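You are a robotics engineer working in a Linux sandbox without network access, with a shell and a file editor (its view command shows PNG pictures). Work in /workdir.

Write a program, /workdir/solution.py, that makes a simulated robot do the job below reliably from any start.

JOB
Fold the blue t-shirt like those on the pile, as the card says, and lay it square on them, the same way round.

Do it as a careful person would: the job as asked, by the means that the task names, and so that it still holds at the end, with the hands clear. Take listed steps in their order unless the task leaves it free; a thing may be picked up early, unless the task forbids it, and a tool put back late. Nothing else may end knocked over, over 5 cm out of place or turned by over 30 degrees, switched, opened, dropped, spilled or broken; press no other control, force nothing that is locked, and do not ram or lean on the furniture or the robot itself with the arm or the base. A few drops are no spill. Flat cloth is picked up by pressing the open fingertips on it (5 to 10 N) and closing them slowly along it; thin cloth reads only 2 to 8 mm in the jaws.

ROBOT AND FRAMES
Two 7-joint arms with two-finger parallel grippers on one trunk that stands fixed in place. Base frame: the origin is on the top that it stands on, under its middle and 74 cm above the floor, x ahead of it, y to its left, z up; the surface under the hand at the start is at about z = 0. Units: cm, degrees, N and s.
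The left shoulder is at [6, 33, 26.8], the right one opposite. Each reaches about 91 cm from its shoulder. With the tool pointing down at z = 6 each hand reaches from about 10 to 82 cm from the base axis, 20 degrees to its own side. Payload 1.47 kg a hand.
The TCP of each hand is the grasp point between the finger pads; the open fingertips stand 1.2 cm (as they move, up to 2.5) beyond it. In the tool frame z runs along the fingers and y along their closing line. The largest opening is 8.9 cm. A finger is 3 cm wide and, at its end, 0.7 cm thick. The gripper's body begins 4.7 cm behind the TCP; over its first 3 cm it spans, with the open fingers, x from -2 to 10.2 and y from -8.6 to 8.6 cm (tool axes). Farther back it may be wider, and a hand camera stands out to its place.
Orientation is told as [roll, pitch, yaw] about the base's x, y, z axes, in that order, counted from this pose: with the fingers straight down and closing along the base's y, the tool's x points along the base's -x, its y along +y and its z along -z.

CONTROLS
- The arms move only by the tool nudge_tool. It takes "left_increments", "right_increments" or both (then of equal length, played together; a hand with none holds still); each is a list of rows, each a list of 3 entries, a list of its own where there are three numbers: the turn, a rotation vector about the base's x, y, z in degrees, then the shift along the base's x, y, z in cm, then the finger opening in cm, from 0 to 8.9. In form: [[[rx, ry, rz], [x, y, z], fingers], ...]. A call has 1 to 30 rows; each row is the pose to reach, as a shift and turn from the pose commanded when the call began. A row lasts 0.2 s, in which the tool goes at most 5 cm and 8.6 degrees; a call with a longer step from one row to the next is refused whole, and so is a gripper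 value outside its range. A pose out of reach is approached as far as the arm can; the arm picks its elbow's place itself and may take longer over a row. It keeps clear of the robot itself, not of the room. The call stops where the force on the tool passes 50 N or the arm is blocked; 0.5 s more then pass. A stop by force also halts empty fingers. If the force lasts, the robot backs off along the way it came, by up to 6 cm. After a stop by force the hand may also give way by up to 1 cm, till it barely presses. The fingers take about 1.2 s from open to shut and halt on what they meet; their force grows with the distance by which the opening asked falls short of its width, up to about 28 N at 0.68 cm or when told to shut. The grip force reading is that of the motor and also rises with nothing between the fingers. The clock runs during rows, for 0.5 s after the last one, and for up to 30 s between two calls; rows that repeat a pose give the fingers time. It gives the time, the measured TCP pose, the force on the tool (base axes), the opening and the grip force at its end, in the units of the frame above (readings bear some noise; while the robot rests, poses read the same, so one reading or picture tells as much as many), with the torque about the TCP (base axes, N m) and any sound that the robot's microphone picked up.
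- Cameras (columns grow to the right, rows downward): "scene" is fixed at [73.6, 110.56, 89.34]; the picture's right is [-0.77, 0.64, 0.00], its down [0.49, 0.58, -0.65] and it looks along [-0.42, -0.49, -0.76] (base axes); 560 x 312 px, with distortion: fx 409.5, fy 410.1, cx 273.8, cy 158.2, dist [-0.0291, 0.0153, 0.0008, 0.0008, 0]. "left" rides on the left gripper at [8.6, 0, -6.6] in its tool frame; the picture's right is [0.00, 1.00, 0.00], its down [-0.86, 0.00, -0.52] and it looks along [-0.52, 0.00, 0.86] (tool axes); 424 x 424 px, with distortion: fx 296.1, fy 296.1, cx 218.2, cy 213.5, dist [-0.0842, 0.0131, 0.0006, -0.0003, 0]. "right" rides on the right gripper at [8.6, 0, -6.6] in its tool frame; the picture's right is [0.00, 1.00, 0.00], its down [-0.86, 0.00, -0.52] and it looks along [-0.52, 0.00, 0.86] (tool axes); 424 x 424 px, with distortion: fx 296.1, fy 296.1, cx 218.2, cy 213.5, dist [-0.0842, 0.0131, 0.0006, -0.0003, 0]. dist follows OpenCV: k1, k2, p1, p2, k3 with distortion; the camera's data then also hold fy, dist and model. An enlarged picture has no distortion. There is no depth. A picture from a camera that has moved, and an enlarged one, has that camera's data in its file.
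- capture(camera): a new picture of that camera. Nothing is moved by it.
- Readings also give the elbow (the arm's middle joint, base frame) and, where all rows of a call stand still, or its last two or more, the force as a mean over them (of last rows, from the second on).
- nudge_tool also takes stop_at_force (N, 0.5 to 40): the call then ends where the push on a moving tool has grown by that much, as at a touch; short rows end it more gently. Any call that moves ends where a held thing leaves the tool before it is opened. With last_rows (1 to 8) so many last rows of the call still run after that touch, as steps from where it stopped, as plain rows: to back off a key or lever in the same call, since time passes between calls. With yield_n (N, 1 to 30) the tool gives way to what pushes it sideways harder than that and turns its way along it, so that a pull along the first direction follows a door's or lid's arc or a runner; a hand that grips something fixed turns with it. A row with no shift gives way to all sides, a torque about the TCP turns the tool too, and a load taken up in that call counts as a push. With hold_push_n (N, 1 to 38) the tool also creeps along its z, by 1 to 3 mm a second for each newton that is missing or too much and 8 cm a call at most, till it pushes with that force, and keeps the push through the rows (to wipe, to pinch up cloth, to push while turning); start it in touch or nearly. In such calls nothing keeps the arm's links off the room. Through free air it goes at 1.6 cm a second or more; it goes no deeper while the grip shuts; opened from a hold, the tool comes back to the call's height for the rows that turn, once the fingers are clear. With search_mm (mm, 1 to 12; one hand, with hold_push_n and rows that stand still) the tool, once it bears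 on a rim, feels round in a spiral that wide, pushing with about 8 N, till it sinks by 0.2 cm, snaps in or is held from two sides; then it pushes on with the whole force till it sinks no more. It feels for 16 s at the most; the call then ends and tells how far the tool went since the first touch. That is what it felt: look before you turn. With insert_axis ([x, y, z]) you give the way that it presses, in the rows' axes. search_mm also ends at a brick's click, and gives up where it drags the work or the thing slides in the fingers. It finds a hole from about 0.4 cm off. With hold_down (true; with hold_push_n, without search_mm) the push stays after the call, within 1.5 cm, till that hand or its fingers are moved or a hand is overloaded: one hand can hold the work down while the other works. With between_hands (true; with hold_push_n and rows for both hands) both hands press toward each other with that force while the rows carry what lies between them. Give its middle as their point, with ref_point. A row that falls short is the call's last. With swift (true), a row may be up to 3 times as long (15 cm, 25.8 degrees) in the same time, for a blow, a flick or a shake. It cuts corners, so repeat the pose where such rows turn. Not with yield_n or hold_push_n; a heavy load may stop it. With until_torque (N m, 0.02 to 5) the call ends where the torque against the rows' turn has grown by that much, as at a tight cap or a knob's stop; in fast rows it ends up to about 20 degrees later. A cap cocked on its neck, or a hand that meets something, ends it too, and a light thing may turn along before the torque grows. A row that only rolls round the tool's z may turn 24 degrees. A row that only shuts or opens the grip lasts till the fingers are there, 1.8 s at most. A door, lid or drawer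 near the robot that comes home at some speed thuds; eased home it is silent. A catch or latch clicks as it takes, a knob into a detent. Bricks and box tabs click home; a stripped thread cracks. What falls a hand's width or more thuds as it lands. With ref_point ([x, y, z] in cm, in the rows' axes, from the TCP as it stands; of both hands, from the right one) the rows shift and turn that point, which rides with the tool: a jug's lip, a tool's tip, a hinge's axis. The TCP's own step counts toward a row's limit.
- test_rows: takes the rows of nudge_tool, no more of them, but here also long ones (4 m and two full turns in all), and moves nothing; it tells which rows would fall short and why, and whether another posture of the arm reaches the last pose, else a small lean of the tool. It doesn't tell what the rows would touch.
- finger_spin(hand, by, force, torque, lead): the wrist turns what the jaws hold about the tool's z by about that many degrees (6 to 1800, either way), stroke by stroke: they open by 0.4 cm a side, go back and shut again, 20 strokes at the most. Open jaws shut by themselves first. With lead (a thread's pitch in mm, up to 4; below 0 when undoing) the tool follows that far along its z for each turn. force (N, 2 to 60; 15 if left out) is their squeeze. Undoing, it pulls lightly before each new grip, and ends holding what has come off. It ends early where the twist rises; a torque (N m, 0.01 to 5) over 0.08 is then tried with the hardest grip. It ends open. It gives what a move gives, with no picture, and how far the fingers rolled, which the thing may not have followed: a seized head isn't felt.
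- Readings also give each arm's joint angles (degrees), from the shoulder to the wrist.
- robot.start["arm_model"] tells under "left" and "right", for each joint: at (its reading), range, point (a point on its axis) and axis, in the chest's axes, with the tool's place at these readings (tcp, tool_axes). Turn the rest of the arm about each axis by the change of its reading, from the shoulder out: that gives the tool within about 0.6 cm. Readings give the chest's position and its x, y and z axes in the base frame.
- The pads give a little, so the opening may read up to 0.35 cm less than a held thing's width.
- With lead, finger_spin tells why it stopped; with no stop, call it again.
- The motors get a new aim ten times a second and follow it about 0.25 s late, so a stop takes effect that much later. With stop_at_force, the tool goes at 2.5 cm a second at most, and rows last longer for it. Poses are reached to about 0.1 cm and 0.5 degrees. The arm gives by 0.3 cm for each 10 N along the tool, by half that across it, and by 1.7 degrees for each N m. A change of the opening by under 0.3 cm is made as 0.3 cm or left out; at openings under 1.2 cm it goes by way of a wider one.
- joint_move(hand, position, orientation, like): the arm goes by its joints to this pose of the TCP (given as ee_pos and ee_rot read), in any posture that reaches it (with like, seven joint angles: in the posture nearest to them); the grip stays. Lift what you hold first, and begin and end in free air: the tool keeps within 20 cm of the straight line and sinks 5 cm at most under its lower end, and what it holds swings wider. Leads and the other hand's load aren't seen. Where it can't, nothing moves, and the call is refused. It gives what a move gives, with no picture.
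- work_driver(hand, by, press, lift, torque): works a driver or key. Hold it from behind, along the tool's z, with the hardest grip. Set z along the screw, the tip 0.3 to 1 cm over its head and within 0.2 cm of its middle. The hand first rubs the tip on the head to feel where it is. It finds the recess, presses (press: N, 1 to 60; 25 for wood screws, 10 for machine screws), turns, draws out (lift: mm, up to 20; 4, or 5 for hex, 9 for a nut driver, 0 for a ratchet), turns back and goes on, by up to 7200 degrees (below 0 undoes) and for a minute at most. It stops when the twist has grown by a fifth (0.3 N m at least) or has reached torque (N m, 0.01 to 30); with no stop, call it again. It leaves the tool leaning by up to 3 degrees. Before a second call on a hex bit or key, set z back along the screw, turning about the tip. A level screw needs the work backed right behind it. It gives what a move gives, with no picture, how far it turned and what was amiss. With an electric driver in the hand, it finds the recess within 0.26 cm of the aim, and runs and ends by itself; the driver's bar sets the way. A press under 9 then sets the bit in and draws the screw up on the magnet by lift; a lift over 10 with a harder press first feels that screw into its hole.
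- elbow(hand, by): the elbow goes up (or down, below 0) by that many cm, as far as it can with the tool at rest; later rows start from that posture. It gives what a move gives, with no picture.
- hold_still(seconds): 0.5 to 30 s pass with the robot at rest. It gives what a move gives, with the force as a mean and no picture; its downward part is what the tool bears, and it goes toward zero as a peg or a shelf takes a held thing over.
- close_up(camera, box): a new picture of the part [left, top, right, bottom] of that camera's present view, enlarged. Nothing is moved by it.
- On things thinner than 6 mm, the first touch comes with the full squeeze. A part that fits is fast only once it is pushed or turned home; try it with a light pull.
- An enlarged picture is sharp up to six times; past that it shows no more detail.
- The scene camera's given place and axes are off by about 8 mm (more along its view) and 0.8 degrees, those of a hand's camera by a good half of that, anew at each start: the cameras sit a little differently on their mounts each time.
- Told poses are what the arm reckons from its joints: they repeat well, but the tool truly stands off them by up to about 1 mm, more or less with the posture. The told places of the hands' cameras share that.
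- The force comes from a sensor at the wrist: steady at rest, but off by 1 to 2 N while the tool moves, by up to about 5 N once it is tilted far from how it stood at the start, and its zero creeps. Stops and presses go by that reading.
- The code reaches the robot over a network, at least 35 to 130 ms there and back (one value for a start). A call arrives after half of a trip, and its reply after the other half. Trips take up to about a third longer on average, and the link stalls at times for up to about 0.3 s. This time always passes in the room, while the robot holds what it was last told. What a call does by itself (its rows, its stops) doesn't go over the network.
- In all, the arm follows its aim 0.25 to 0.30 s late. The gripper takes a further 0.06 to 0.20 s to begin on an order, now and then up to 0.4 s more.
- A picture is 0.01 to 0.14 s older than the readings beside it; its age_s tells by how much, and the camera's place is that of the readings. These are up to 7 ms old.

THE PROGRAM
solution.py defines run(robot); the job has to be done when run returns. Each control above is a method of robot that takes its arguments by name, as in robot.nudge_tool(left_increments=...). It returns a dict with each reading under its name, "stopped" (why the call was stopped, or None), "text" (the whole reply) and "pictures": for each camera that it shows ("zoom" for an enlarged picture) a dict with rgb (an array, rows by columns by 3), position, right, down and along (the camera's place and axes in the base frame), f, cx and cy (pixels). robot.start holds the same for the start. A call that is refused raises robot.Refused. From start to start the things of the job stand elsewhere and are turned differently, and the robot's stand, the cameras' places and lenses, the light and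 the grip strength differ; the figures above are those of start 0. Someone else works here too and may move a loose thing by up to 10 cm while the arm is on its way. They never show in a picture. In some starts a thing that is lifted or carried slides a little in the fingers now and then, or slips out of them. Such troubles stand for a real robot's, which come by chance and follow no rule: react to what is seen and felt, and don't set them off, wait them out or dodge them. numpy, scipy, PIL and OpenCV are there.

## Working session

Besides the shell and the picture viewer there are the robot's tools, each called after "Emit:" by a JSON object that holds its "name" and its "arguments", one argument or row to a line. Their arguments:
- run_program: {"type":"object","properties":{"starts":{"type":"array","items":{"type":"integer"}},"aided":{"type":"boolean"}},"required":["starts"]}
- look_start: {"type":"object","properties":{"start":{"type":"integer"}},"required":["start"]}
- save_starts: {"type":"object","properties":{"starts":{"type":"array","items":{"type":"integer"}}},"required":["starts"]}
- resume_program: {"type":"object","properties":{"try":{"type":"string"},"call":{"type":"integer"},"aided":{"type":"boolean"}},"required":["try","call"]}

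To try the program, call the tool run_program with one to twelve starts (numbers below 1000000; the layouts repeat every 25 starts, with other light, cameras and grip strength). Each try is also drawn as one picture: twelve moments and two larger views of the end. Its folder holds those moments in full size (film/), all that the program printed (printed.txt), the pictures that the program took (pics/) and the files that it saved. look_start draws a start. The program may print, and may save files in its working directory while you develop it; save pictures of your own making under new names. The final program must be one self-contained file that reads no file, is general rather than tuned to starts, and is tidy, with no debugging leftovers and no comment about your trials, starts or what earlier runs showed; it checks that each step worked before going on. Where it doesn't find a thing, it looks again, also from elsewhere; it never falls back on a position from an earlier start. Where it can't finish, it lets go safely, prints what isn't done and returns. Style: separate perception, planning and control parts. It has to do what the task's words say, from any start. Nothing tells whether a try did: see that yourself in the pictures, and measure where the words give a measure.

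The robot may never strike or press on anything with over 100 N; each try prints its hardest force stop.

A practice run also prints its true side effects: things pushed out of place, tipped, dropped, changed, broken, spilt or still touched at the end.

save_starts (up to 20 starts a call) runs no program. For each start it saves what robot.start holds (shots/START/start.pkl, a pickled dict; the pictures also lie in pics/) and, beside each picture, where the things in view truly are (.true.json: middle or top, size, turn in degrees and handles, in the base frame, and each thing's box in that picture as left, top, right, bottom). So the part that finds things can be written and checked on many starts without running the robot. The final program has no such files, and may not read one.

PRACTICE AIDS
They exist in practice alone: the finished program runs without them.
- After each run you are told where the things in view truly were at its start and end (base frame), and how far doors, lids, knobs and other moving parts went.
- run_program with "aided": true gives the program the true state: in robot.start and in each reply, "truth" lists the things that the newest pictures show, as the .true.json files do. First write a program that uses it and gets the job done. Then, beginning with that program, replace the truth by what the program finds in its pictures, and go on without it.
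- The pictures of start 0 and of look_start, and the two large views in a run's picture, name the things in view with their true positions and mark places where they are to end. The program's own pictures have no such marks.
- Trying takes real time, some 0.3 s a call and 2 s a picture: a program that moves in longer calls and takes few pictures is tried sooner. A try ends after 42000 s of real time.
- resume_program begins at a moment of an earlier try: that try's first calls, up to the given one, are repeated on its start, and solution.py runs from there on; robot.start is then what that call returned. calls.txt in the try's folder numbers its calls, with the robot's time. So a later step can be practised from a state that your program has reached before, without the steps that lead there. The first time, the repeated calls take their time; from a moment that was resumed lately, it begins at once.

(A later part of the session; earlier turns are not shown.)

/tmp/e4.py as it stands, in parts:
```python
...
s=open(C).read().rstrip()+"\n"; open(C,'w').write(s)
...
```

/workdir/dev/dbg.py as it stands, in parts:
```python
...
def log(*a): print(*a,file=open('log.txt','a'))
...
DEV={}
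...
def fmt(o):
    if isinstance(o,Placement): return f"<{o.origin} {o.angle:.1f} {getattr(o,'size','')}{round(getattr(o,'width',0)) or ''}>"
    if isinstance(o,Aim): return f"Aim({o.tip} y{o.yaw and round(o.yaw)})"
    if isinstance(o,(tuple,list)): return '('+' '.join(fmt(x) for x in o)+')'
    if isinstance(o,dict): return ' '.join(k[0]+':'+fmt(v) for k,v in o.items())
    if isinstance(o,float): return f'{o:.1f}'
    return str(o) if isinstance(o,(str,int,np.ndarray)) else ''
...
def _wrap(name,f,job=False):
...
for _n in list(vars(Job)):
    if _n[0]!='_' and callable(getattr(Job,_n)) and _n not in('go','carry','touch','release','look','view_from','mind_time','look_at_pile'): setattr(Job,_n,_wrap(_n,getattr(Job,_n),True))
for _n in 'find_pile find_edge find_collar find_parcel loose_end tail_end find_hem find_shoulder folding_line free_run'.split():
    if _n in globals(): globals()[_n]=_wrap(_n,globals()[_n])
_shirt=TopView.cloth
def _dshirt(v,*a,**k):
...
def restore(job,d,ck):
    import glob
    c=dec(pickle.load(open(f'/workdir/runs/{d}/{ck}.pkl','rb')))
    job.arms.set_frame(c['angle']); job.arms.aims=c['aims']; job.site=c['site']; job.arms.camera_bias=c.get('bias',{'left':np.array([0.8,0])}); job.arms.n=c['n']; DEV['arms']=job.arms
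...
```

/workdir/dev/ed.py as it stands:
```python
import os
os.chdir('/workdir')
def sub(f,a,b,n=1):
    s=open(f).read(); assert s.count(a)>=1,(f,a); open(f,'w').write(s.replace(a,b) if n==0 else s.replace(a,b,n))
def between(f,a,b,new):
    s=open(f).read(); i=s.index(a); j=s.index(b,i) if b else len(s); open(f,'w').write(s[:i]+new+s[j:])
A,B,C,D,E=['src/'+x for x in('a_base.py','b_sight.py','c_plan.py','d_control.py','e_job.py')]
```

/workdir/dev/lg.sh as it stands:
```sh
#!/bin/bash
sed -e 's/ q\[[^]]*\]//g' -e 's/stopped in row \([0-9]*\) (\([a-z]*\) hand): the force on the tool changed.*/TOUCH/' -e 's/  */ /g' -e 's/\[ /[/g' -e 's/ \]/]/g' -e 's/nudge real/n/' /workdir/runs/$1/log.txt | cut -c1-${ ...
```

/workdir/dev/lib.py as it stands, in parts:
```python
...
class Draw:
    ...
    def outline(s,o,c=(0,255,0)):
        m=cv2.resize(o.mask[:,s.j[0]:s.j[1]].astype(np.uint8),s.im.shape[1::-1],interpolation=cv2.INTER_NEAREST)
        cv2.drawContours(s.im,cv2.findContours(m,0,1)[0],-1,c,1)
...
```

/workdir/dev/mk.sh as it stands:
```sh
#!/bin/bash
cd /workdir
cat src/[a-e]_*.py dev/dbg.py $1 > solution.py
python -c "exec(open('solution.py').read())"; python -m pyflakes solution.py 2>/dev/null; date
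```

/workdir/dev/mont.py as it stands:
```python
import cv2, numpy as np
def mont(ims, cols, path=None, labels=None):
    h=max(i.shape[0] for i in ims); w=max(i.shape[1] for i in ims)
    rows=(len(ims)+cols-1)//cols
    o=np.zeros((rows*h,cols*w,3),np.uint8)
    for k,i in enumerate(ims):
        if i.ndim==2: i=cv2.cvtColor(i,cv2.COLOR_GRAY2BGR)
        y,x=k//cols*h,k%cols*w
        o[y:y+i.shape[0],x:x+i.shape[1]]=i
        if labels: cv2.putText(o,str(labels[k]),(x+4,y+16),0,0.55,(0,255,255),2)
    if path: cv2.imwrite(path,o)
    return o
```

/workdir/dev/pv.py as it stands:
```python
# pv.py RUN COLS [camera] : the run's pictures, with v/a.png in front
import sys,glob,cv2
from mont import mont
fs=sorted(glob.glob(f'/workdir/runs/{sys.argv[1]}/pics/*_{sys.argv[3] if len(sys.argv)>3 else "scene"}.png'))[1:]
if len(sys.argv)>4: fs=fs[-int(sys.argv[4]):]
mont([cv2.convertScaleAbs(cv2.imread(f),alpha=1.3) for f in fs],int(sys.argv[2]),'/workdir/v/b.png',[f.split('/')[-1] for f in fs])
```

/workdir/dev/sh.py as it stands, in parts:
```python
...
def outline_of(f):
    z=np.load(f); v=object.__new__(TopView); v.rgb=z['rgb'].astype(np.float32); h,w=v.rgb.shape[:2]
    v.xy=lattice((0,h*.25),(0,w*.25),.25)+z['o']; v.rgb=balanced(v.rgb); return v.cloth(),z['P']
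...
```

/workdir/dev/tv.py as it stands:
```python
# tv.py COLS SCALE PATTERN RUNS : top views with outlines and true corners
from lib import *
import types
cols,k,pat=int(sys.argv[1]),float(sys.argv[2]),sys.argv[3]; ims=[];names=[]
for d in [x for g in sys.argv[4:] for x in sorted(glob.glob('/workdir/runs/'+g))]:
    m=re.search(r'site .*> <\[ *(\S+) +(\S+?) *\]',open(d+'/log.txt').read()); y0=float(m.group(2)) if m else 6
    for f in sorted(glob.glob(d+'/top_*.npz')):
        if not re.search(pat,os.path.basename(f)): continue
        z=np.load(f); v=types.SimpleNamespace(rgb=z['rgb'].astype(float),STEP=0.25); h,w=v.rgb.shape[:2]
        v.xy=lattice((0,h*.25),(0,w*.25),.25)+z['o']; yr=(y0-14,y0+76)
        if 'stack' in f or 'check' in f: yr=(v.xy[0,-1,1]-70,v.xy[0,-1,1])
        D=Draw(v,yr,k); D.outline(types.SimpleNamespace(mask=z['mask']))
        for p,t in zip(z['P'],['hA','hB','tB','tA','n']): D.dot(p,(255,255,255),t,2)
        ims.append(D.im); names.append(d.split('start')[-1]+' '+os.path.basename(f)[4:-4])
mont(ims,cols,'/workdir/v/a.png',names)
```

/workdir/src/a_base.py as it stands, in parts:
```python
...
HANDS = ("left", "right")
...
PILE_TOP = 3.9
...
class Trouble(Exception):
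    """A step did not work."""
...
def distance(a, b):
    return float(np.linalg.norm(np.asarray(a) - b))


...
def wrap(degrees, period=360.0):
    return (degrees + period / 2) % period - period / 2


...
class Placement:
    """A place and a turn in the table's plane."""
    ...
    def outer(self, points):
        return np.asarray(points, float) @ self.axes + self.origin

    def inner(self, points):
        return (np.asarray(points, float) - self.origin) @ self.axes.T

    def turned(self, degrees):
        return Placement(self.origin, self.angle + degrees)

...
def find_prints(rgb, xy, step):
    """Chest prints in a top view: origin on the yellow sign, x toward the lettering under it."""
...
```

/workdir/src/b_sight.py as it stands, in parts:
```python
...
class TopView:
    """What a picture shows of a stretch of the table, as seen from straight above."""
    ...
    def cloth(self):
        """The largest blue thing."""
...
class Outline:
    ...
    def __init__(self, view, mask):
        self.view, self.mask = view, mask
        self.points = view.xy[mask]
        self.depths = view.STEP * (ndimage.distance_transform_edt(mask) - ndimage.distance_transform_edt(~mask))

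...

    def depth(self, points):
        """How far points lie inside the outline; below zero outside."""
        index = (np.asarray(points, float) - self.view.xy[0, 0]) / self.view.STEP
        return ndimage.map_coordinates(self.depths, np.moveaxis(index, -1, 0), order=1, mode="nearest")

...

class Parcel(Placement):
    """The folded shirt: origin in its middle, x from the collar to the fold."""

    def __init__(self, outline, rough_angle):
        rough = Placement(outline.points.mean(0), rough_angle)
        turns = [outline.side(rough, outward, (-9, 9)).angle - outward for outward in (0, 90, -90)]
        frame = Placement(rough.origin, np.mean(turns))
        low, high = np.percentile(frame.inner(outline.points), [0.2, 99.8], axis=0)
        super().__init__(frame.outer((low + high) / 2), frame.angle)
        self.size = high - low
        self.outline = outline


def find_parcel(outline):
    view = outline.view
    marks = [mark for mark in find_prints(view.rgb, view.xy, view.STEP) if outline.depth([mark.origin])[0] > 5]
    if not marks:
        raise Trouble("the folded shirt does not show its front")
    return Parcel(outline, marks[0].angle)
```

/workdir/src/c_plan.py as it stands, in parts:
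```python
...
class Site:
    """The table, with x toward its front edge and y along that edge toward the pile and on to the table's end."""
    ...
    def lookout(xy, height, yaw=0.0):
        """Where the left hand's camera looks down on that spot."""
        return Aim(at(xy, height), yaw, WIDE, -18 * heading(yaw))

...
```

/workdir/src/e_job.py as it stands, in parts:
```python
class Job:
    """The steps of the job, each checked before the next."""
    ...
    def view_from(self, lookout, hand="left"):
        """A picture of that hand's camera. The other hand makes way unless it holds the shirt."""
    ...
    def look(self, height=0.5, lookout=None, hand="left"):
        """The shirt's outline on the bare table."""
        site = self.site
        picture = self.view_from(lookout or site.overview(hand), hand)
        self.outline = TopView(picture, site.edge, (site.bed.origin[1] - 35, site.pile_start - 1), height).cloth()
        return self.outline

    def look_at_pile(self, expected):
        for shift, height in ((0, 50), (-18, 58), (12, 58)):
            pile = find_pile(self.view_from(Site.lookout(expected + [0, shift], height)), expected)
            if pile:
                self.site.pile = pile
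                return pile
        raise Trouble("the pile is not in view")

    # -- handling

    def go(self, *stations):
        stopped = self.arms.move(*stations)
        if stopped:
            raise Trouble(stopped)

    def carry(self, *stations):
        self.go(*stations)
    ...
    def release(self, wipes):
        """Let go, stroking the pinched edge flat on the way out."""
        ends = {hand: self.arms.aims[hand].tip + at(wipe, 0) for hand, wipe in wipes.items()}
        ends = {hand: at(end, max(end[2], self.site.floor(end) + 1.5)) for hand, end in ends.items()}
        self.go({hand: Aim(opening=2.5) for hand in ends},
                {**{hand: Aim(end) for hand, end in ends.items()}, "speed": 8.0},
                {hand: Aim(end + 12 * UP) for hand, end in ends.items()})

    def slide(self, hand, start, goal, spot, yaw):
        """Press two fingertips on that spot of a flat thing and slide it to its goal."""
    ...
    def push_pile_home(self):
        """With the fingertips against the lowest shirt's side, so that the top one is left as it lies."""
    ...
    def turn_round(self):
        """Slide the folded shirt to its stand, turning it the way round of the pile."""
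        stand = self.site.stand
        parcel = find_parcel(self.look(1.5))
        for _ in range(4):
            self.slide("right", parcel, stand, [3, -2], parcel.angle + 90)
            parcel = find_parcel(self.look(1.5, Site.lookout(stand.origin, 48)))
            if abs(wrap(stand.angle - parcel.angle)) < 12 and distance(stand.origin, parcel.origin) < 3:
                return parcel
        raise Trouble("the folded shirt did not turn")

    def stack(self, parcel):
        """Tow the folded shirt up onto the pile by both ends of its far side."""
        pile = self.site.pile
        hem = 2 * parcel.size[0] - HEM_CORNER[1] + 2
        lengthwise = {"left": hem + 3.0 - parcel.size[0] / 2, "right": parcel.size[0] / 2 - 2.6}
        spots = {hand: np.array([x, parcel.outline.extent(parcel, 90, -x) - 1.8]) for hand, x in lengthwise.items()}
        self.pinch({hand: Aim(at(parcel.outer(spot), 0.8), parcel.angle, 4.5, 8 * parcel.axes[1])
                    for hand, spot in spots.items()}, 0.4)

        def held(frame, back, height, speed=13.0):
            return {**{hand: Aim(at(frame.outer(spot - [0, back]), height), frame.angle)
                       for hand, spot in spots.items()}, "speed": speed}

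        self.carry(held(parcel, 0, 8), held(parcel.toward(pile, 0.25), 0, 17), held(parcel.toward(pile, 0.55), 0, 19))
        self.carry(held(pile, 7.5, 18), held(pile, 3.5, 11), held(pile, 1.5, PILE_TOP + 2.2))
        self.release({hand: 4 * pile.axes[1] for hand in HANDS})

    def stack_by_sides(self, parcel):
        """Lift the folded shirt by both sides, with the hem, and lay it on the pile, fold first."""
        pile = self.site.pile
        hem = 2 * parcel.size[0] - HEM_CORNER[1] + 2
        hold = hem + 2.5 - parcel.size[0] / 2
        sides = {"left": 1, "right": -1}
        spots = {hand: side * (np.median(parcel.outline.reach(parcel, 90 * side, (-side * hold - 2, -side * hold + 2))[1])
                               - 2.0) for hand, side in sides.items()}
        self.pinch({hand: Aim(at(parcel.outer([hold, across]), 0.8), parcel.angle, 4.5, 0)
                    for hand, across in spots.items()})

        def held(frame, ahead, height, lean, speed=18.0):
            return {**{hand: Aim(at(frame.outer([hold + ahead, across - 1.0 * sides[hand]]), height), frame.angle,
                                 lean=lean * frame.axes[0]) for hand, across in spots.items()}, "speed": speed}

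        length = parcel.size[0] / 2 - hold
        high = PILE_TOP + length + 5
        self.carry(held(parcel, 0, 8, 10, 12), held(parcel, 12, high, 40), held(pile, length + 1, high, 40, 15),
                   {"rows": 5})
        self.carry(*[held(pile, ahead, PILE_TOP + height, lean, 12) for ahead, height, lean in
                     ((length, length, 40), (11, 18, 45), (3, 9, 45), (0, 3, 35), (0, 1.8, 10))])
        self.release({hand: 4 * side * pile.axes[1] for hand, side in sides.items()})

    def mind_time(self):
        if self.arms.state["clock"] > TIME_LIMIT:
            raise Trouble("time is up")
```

View /workdir/v/a.png

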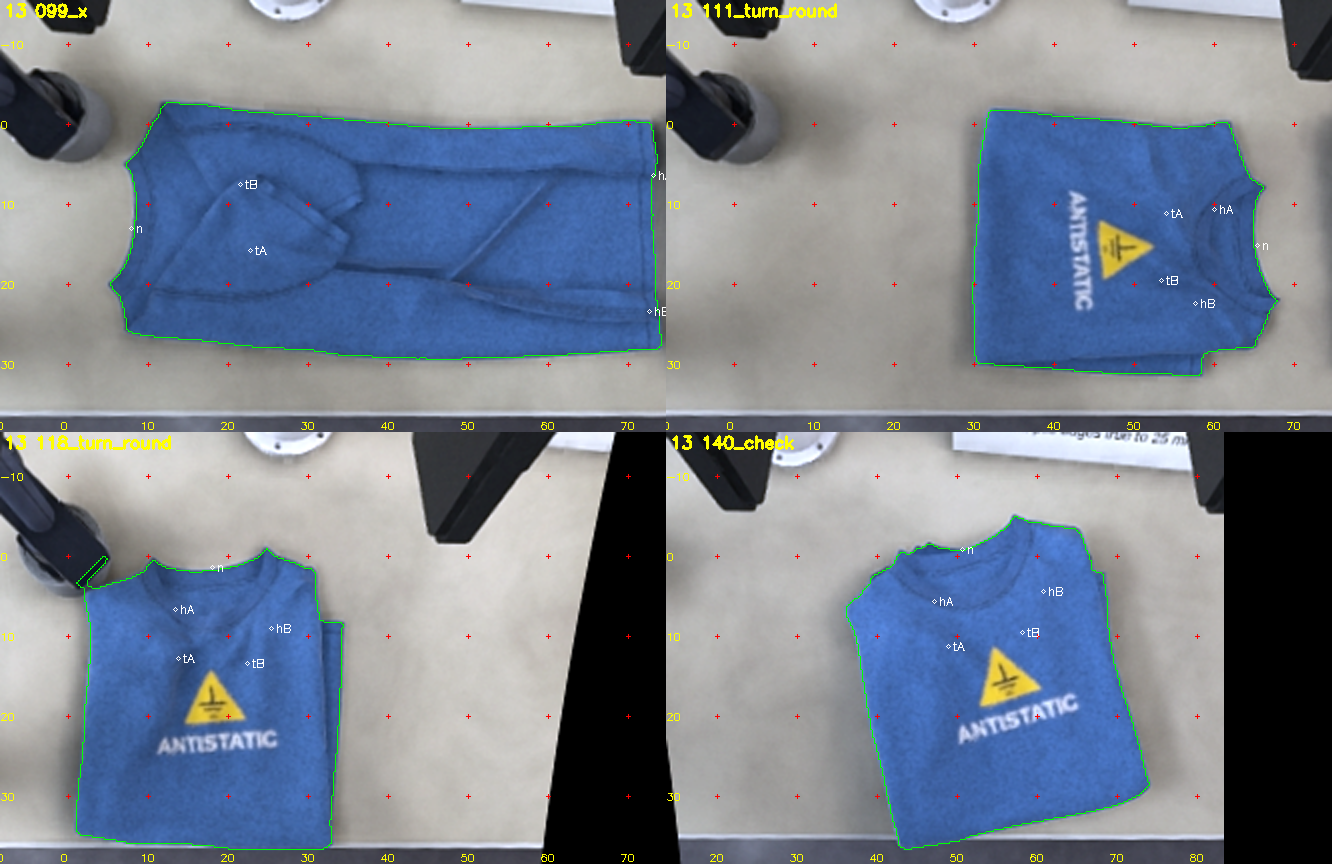

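```bash
cd /workdir
cd dev && cat > /tmp/e6.py <<'EOF'
from ed import *
between(B,"class Parcel","",'''class Parcel(Placement):
    """The folded shirt: origin in its middle, x from the collar to the fold."""

    def __init__(self, outline):
        mark = outline.chest_print()

        def box(frame):
            return np.percentile(frame.inner(outline.rim), [0.5, 99.5], axis=0)

        frame = min((mark.turned(turn) for turn in np.arange(-10, 10, 0.5)),
                    key=lambda frame: np.percentile(abs(frame.inner(outline.rim)[:, None] - box(frame)).min((1, 2)), 65))
        low, high = box(frame)
        super().__init__(frame.outer((low + high) / 2), frame.angle)
        self.size = high - low
        self.outline = outline
        self.mark = Placement(self.inner(mark.origin), mark.angle - self.angle)

    def placed_on(self, pile, stack):
        """Where it lies in the outline of the stack, which it makes up together with that of the pile."""
        mark = stack.chest_print()
        turn = Placement([0, 0], mark.angle - self.mark.angle)
        guess = np.array([*(mark.origin - turn.outer(self.mark.origin)), turn.angle])

        def misses(change):
            pose = guess + change
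            own = self.outline.depth(self.outer(Placement(pose[:2], pose[2]).inner(stack.rim)))
            return np.append(np.maximum(own, pile.depth(stack.rim)), change * [2.0, 2.0, 0.5])

        pose = guess + optimize.least_squares(misses, np.zeros(3), loss="soft_l1").x
        return Placement(pose[:2], pose[2])
''')
sub(B,"""        self.depths = view.STEP""","""        self.rim = view.xy[mask & ~ndimage.binary_erosion(mask)]
        self.depths = view.STEP""")
sub(B,"    def depth(self, points):",'''    def chest_print(self):
        for mark in find_prints(self.view.rgb, self.view.xy, self.view.STEP):
            if self.depth([mark.origin])[0] > 5:
                return mark
        raise Trouble("the folded shirt does not show its front")

    def depth(self, points):''')
sub(E,"find_parcel(","Parcel(",0)
sub('dev/dbg.py',"find_parcel ","")
sub('dev/dbg.py',"_shirt=TopView.cloth","Parcel.placed_on=_wrap('placed_on',Parcel.placed_on)\n_shirt=TopView.cloth")
sub(E,"self.release({hand: 4 * pile.axes[1] for hand in HANDS})","self.release({hand: 1.5 * pile.axes[1] for hand in HANDS})")
between(E,"    def stack_by_sides","    def mind_time",'''    def square_up(self, parcel, bare_pile):
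        """Slide the folded shirt on the pile till their edges agree."""
        pile = self.site.pile
        for _ in range(4):
            place = parcel.placed_on(bare_pile, self.look_at_stack(PILE_TOP + 1.2))
            if distance(place.origin, pile.origin) < 0.6 and abs(wrap(place.angle - pile.angle)) < 1.5:
                return
            self.slide("left", place, pile, [2, 0], place.angle + 90)

''')
sub(E,"    # -- handling",'''    def look_at_stack(self, height):
        site = self.site
        picture = self.view_from(Site.lookout(site.pile.origin, 52))
        return TopView(picture, site.edge + 3, site.pile.origin[1] + np.array([-26, 26]), height).cloth()

    # -- handling''')
sub('dev/dbg.py',"'look_at_pile')","'look_at_pile','look_at_stack')")
EOF
PYTHONPATH=. python /tmp/e6.py; cd /workdir
sed -i "s/if 'stack' in f or 'check' in f: yr=(v.xy\[0,-1,1\]-70,v.xy\[0,-1,1\])/if w<290: yr=(v.xy[0,0,1],v.xy[0,-1,1])/" dev/tv.py
cat > dev/t4.py <<'EOF'
from sh import *
for f in [x for g in sys.argv[1:] for x in sorted(glob.glob('/workdir/runs/'+g+'.npz'))]:
    o,P=outline_of(f); p=Parcel(o); print(f[14:],p.origin,round(p.angle,1),p.size,p.mark.origin,round(p.mark.angle,1))
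EOF
cd dev; python t4.py '02[46]*/top*turn_round' '026*/top*check'; cd ..
cat > dev/r1.py <<'EOF'
def run(robot):
    j=Job(robot); log(time.ctime()); restore(j,'026_start13','ck_129_stack'); s=j.site; a=j.arms; e=s.edge
    log('site',s.edge,fmt(s.pile),fmt(s.bed)); DEV['step']='x'
    try:
        bare=j.look_at_stack(PILE_TOP)
        parcel=Parcel(j.look(1.5,Site.lookout(s.stand.origin+[0,6],48))); log(fmt(parcel))
        j.stack(parcel); j.square_up(parcel,bare); a.picture('scene')
        j.push_pile_home(); j.look_at_stack(5.1)
        a.picture('scene')
    except Exception: log(traceback.format_exc()[-600:])
    log('END',time.ctime())
EOF
dev/mk.sh dev/r1.py; ls runs/026_start13/ck*
```

```text
024_start13/top_110_turn_round.npz [11.8 55.5] -92.3 [36.1 30.7] [-2.   1.9] 0.5
024_start13/top_117_turn_round.npz [15.4 19. ] -4.8 [38.6 30.6] [-0.6  1.7] 2.5
026_start13/top_111_turn_round.npz [15.1 48.9] -93.5 [37.9 32.1] [0.9 0.5] 7.5
026_start13/top_118_turn_round.npz [17.9 17.6] -0.7 [37.1 32.8] [0.5 0.5] 5.0
026_start13/top_140_check.npz [15.2 54.3] 12.3 [37.8 32.4] [0.6 1.5] 4.5
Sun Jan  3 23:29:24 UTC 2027
runs/026_start13/ck_099_fold_across.pkl
runs/026_start13/ck_108_turn_round.pkl
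runs/026_start13/ck_118_slide_pile.pkl
runs/026_start13/ck_129_stack.pkl
```

```bash
cd /workdir; ls runs | tail -3; tail -14 solution.py
```

```text
024_start13
025_start13
026_start13
def check(j):
    DEV['step']='check'; s=j.site
    TopView(j.view_from(Site.lookout(s.pile.origin,50)),s.edge,s.pile.origin[1]+np.array([-40,30]),4.5).cloth()
def run(robot):
    j=Job(robot); log(time.ctime()); restore(j,'026_start13','ck_129_stack'); s=j.site; a=j.arms; e=s.edge
    log('site',s.edge,fmt(s.pile),fmt(s.bed)); DEV['step']='x'
    try:
        bare=j.look_at_stack(PILE_TOP)
        parcel=Parcel(j.look(1.5,Site.lookout(s.stand.origin+[0,6],48))); log(fmt(parcel))
        j.stack(parcel); j.square_up(parcel,bare); a.picture('scene')
        j.push_pile_home(); j.look_at_stack(5.1)
        a.picture('scene')
    except Exception: log(traceback.format_exc()[-600:])
    log('END',time.ctime())
```

Emit:
{"name": "resume_program", "arguments": {
  "try": "026_start13",
  "call": 129,
  "aided": true
}}

```text
start 13: the program ran to its end; ended at 443 s after 45 calls; force stops 0; side effects: none; picture: runs/027_start13/film.png
truly, at the start (base frame, cm): blue t-shirt middle [23.1, 12.2, 4.3], its own corners (two of the hem, then the upper outer ends) [[26.0, 9.7, 0.2], [25.2, 4.4, 0.2], [14.4, 12.1, 0.1], [27.7, 24.9, 0.1]], the middle of its top edge [23.7, 12.4, 0.9], 13% lying open; folding card middle [32.1, 62.2, 10.7], turned 40.0 degrees; folded blue t-shirt middle [55.2, 37.7, 2.9], turned 51.0 degrees; folded blue t-shirt middle [54.0, 38.9, 0.9], turned 48.0 degrees
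truly, at the end (base frame, cm): blue t-shirt middle [57.5, 35.4, 5.1], its own corners (two of the hem, then the upper outer ends) [[44.3, 39.1, 4.7], [53.6, 48.6, 4.9], [55.2, 43.4, 4.4], [49.1, 35.8, 6.4]], the middle of its top edge [44.1, 46.3, 4.1], 30% lying open
```

```bash
cd /workdir; R=$(ls runs | tail -1); dev/lg.sh $R 170 ; python dev/tv.py 4 1.7 '.*' $R; python dev/pv.py $R 3
```

```text
Sun Jan 3 23:41:36 2027
site 36.47443745927089 <[14. 53.6] 2.8 > <[10.5 5.5] 0.0 >
#130 n 1 t=343.0 | l [14. 53.5 52.] F[-0.7 -0. 0.8] o8.85 | r [58.7 -15. 35.] F[0. -0.3 0.2] o8.88 
#131 joint real 1 t=344.3 | l [14. 53.6 52.] F[-0.3 -0.1 0.3] o8.85 
#132 pic left TRUTH [6.6 13.2 0.8] [8.9 25.4 0.8] [13.2 22.3 0.5] [12.7 13.6 2.5] [1.2 17.8 0.2] open 0.32 top 3.8 
#133 n 2 t=347.3 | l [18. 23.6 48.1] F[-0.1 -0.1 0.4] o8.85 | r [58.7 -15. 35.] F[-0.1 -0.4 0.2] o8.88 
#134 pic left TRUTH [6.6 13.2 0.8] [8.9 25.4 0.8] [13.2 22.3 0.5] [12.7 13.6 2.5] [1.2 17.8 0.2] open 0.32 top 3.8 
<[17.7 17.7] -2.4 [37.3 32.6]>
>> stack (<[17.7 17.7] -2.4 [37.3 32.6]>)
>> pinch (l:Aim([11.7 32.1 0.8] y-2) r:Aim([34.3 30.9 0.8] y-2) 0.4)
#135 n 9 t=352.1 | l [11.7 32. 3.] F[0.2 -0.4 0.5] o4.45 | r [34.3 31. 3.2] F[0.2 0.1 0.3] o4.47 
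#136 n 19 t=354.2 | l [11.8 32.1 0.4] F[0.1 -0.3 3.8] o4.47 TOUCH
#137 n 31 t=356.4 | r [34.3 31. 0.5] F[-0.2 -0.2 3.3] o4.53 TOUCH
#138 n 47 t=358.8 | l [12. 32.2 0.6] F[-0.6 0.5 10.] o0.8 | r [34.3 31.1 0.8] F[0. -1.3 10.4] o0.8 
#139 n 75 t=363.2 | l [8.7 51.5 18.5] F[0.5 -0.6 -0.3] o0.75 | r [31.6 51.3 18.4] F[-0.8 -0.1 0.] o0.68 
#140 pic scene TRUTH [5.4 38.6 4.2] [6.5 48.2 13.1] [11.1 46.9 10.] [11.5 38.4 5.9] [0.5 43.2 5.6] open 0.23 top 21.3 PILE [14.1 53.3] 2.3
#141 n 48 t=366.2 | l [6.8 66. 6.1] F[0.4 0. 1.2] o0.72 | r [29.4 66.8 6.2] F[-0.7 -1.1 0.2] o0.68 
#142 pic scene TRUTH [5.1 46.7 4.7] [4.8 60.1 4.8] [9.9 57.2 4.5] [10.8 47.7 6.4] [0. 51.3 4.1] open 0.29 top 8.4 PILE [14.1 53.5] 3.3
#143 n 26 t=368.7 | l [6.7 67.4 18.1] F[-0.1 0.1 0.7] o2.52 | r [29.3 68.3 18.] F[-0.1 -0.1 0.1] o2.48 
>> square_up (<[17.7 17.7] -2.4 [37.3 32.6]> )
#144 n 4 t=374.8 | l [14. 53.6 52.] F[-0.3 -0. 0.6] o8.88 | r [58.6 -14.8 35.1] F[0.1 -0.2 0.1] o8.88 
#145 pic left TRUTH [5.1 46.7 4.7] [4.9 60. 4.9] [9.9 57.2 4.5] [10.8 47.7 6.4] [0. 51.3 4.1] open 0.31 top 8.4 
 = placed_on <[15.1 52.8] 7.5 >
>> slide (left <[15.1 52.8] 7.5 > <[14. 53.6] 2.8 > (2 0) 97.5)
#146 n 5 t=379.4 | l [17.1 53. 6.1] F[0. -0.6 0.8] o8.88 
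#147 n 25 t=381.6 | l [17.1 53.2 3.5] F[-0.3 -0.3 3.1] o8.88 TOUCH
#148 n 33 t=383.6 | l [16.2 53.6 3.3] F[2.1 -1.8 5.1] o9.0 
#149 n 17 t=385.0 | l [16. 53.6 13.8] F[-0.3 -0.3 0.6] o8.88 
#150 n 5 t=390.1 | l [14. 53.6 52.] F[-0.4 -0. 0.7] o8.88 | r [58.7 -15. 35.] F[0.1 -0.2 0.3] o8.88 
#151 pic left TRUTH [5.1 46.7 4.7] [4.9 60. 4.9] [9.8 57.3 4.5] [10.8 47.9 6.4] [-0.1 51.5 4.1] open 0.31 top 8.4 
 = placed_on <[15. 52.9] 7.1 >
>> slide (left <[15. 52.9] 7.1 > <[14. 53.6] 2.8 > (2 0) 97.1)
#152 n 2 t=394.7 | l [17.1 53.2 6.1] F[0.1 -0.4 1.] o8.88 
#153 n 20 t=396.9 | l [17. 53.1 3.4] F[-0.6 -0.8 3.4] o8.88 TOUCH
#154 n 35 t=398.9 | l [16.2 53.6 3.2] F[2.3 -2.8 5.6] o9.0 
#155 n 17 t=400.2 | l [15.9 53.6 13.8] F[0.4 -0.4 0.3] o8.88 
#156 n 5 t=404.4 | l [14.1 53.7 52.] F[-0.2 -0.2 0.8] o8.88 | r [58.7 -14.9 35.] F[-0.1 0.1 0.3] o8.88 
#157 pic left TRUTH [5.1 46.7 4.7] [4.8 60.1 4.9] [9.7 57.5 4.4] [10.8 47.9 6.4] [-0.1 51.6 4.1] open 0.31 top 8.4 
 = placed_on <[15. 53.] 7.1 >
>> slide (left <[15. 53.] 7.1 > <[14. 53.6] 2.8 > (2 0) 97.1)
#158 n 3 t=409.0 | l [17. 53.2 6.2] F[0.4 -0.5 0.2] o8.88 
#159 n 19 t=411.2 | l [17. 53.3 3.4] F[-1.1 -1.1 3.4] o8.88 TOUCH
#160 n 33 t=413.3 | l [16.1 53.7 3.3] F[2.6 -2. 5.2] o9.0 
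#161 n 17 t=414.6 | l [15.9 53.6 13.8] F[-0.1 0.1 0.5] o8.88 
#162 n 4 t=418.8 | l [14.1 53.6 51.9] F[-0.4 -0.1 0.8] o8.88 | r [58.6 -15. 35.] F[-0.1 0.1 0.2] o8.88 
#163 pic left TRUTH [5.1 46.7 4.7] [4.8 60.1 4.9] [9.7 57.5 4.4] [10.8 47.9 6.4] [-0.1 51.6 4.1] open 0.31 top 8.4 
 = placed_on <[15. 53.] 7.1 >
>> slide (left <[15. 53.] 7.1 > <[14. 53.6] 2.8 > (2 0) 97.1)
#164 n 3 t=423.6 | l [17. 53.2 6.1] F[0.1 0. 0.8] o8.88 
#165 n 21 t=425.8 | l [17. 53.3 3.4] F[-0.6 -0.4 3.3] o8.88 TOUCH
#166 n 35 t=427.8 | l [16.2 53.6 3.2] F[2.3 -2. 6.] o9.0 
#167 n 17 t=429.1 | l [15.9 53.6 13.8] F[-0.1 -0.1 0.2] o8.88 
#168 pic scene TRUTH [5.1 46.7 4.7] [4.8 60. 4.9] [9.7 57.5 4.4] [10.8 47.9 6.3] [-0.1 51.6 4.1] open 0.3 top 8.4 PILE [14.1 53.5] 3.3
>> push_pile_home ()
#169 n 44 t=436.2 | l [12.8 48. 13.9] F[-0.2 -0.6 0.3] o8.88 
#170 n 3 t=441.7 | l [11.9 65.9 50.1] F[-0.5 -0.4 0.5] o8.88 | r [58.6 -15. 35.] F[0. 0. 0.2] o8.88 
#171 pic left TRUTH [3.4 59. 4.7] [3.1 72.3 4.9] [8. 69.8 4.4] [9.1 60.1 6.4] [-1.9 63.9 4.1] open 0.3 top 8.4 
 = find_pile <[11. 67.2] 5.5 >
#172 n 1 t=442.7 | l [10.9 67.1 52.] F[-0.2 -0.4 1.] o8.88 | r [58.7 -14.9 35.] F[0.1 0.2 0.4] o8.88 
#173 pic left TRUTH [3.4 59. 4.7] [3.1 72.3 4.9] [8. 69.8 4.4] [9.1 60.1 6.4] [-1.9 63.9 4.1] open 0.3 top 8.4 
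#174 pic scene TRUTH [3.4 59. 4.7] [3.1 72.3 4.9] [8. 69.8 4.4] [9.1 60.1 6.4] [-1.9 63.9 4.1] open 0.3 top 8.4 
END Sun Jan 3 23:52:12 2027
```

View /workdir/v/a.png

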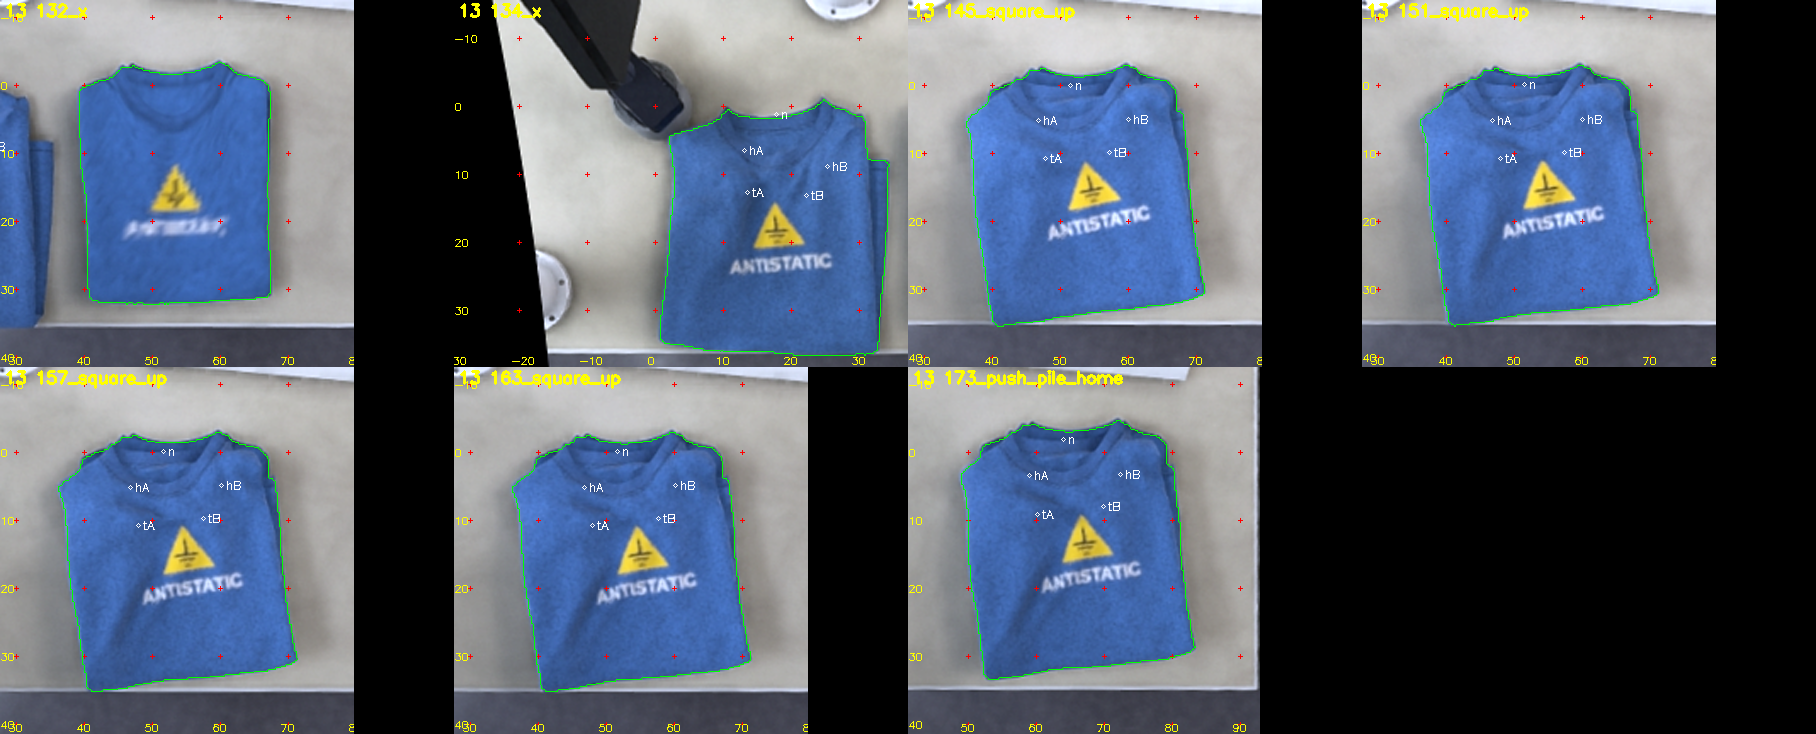

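```bash
cd /workdir
cat dev/lay25.py; cd dev; python lay25.py
```

```text
import glob,json,pickle,sys,numpy as np
sys.path[:0]=['/workdir/src']
from a_base import *
def layouts():
    out=[]
    for s in range(25):
        th=[]
        for f in glob.glob(f'/workdir/shots/{s}/**/*.true.json',recursive=True):
            T=json.load(open(f)); th+=T if isinstance(T,list) else T['things']
        st=pickle.load(open(f'/workdir/shots/{s}/start.pkl','rb'))
        if not any(t['name'].startswith('folded') for t in th):
            print(s,'card only',Placement([0,0],-45).inner([t for t in th if 'card' in t['name']][0]['centre'][:2])); continue
        top=max([t for t in th if t['name'].startswith('folded')],key=lambda t:t['centre'][2])
        card=[t for t in th if 'card' in t['name']]
        heap=[t for t in th if t['name']=='blue t-shirt'][0]
        ang=0 if s in(0,11,15,23) else -45
        F=Placement([0,0],ang)
        sh={h:F.inner((np.array(st['chest position'])+st['arm_model'][h]['point'][0])[:2]) for h in HANDS}
        out.append(dict(s=s,ang=ang,pile=Placement(F.inner(top['centre'][:2]),wrap(top['yaw']-90-ang,180)),sh=sh,size=top['size'],card=F.inner(card[0]['centre'][:2]) if card else None,cs=card[0].get('size') if card else None,heap=F.inner(heap['centre'][:2])))
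    return out
if __name__=='__main__':
    np.set_printoptions(precision=0,suppress=True)
    for L in sorted(layouts(),key=lambda L:(L['ang'],L['pile'].origin[1])):
        p=L['pile']; d=lambda h,q: int(np.linalg.norm(p.outer(q)-L['sh'][h]))
        print(L['s'],L['ang'],p.origin,round(p.angle),'R collar',d('right',[-8,-12.5]),'fold',d('right',[16,-12.5]),'farfold',d('right',[16,12.5]),'| L',d('left',[-8,12.5]),d('left',[16,12.5]),d('left',[-8,-12.5]),'card',L['card'],L['cs'],'heap',L['heap'],L['size'])
3 card only [-12.  87.]
4 card only [-19.  87.]
10 -45 [20. 53.] 1 R collar 61 fold 60 farfold 85 | L 48 67 33 card [-13.  60.] [34.0, 15.3, 21.3] heap [13. 20.] [28.6, 37.2, 2.0]
6 -45 [16. 57.] 3 R collar 65 fold 64 farfold 89 | L 48 65 31 card [-22.  59.] [34.0, 15.3, 21.3] heap [11. 22.] [28.6, 37.2, 2.0]
5 -45 [18. 58.] -2 R collar 67 fold 64 farfold 89 | L 52 68 33 card [-16.  60.] [34.0, 15.3, 21.3] heap [14. 17.] [28.6, 37.2, 2.0]
9 -45 [16. 60.] 2 R collar 69 fold 67 farfold 92 | L 52 68 34 card [-18.  59.] [34.0, 15.3, 21.3] heap [17. 27.] [28.6, 37.2, 2.0]
8 -45 [17. 62.] 3 R collar 70 fold 69 farfold 94 | L 53 69 35 card [-16.  72.] [34.0, 15.3, 21.3] heap [20. 33.] [28.6, 37.2, 2.0]
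1 -45 [21. 62.] 4 R collar 69 fold 70 farfold 95 | L 56 73 39 card [-16.  63.] [34.0, 15.3, 21.3] heap [20. 30.] [28.6, 37.2, 2.0]
7 -45 [19. 63.] -5 R collar 72 fold 68 farfold 93 | L 57 72 37 card [-16.  72.] [34.0, 15.3, 21.3] heap [15. 31.] [28.6, 37.2, 2.0]
12 -45 [15. 64.] 4 R collar 72 fold 71 farfold 96 | L 54 70 35 card [-20.  56.] [34.0, 15.3, 21.3] heap [15. 25.] [28.6, 37.2, 2.0]
20 -45 [18. 64.] -2 R collar 73 fold 70 farfold 95 | L 57 72 38 card [-19.  60.] [34.0, 15.3, 21.3] heap [18. 24.] [28.6, 37.2, 2.0]
24 -45 [14. 65.] 0 R collar 74 fold 71 farfold 96 | L 55 69 35 card [-19.  69.] [34.0, 15.3, 21.3] heap [16. 27.] [28.6, 37.2, 2.0]
2 -45 [22. 65.] 1 R collar 72 fold 72 farfold 97 | L 59 75 41 card [-13.  64.] [34.0, 15.3, 21.3] heap [14. 23.] [28.6, 37.2, 2.0]
13 -45 [12. 66.] 6 R collar 74 fold 74 farfold 98 | L 54 69 35 card [-21.  67.] [34.0, 15.3, 21.3] heap [ 8. 25.] [28.6, 37.2, 2.0]
16 -45 [21. 67.] 2 R collar 74 fold 75 farfold 99 | L 60 76 42 card [-11.  77.] [34.0, 15.3, 21.3] heap [19. 32.] [28.6, 37.2, 2.0]
14 -45 [14. 68.] -1 R collar 78 fold 74 farfold 99 | L 59 72 37 card [-22.  67.] [34.0, 15.3, 21.3] heap [16. 29.] [28.6, 37.2, 2.0]
22 -45 [20. 72.] 9 R collar 78 fold 81 farfold 106 | L 62 79 44 card [-13.  79.] [34.0, 15.3, 21.3] heap [23. 34.] [28.6, 37.2, 2.0]
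17 -45 [13. 72.] -4 R collar 82 fold 77 farfold 102 | L 62 74 40 card [-21.  75.] [34.0, 15.3, 21.3] heap [10. 32.] [28.6, 37.2, 2.0]
21 -45 [13. 78.] -3 R collar 88 fold 83 farfold 108 | L 67 78 44 card [-22.  82.] [34.0, 15.3, 21.3] heap [ 7. 42.] [28.6, 37.2, 2.0]
18 -45 [20. 78.] -1 R collar 86 fold 84 farfold 109 | L 70 83 49 card [-13.  76.] [34.0, 15.3, 21.3] heap [22. 41.] [28.6, 37.2, 2.0]
19 -45 [12. 85.] 2 R collar 93 fold 91 farfold 116 | L 72 84 50 card [-23.  90.] [34.0, 15.3, 21.3] heap [12. 40.] [28.6, 37.2, 2.0]
23 0 [35. 48.] 4 R collar 71 fold 83 farfold 104 | L 33 52 21 card None None heap [34. 17.] [28.6, 37.2, 2.0]
15 0 [28. 56.] -1 R collar 77 fold 84 farfold 107 | L 38 51 17 card None None heap [32. 23.] [28.6, 37.2, 2.0]
11 0 [29. 65.] 0 R collar 86 fold 93 farfold 116 | L 46 58 24 card None None heap [31. 28.] [28.6, 37.2, 2.0]
0 0 [40. 71.] -5 R collar 95 fold 102 farfold 125 | L 57 70 36 card None None heap [33. 39.] [28.6, 37.2, 2.0]
```

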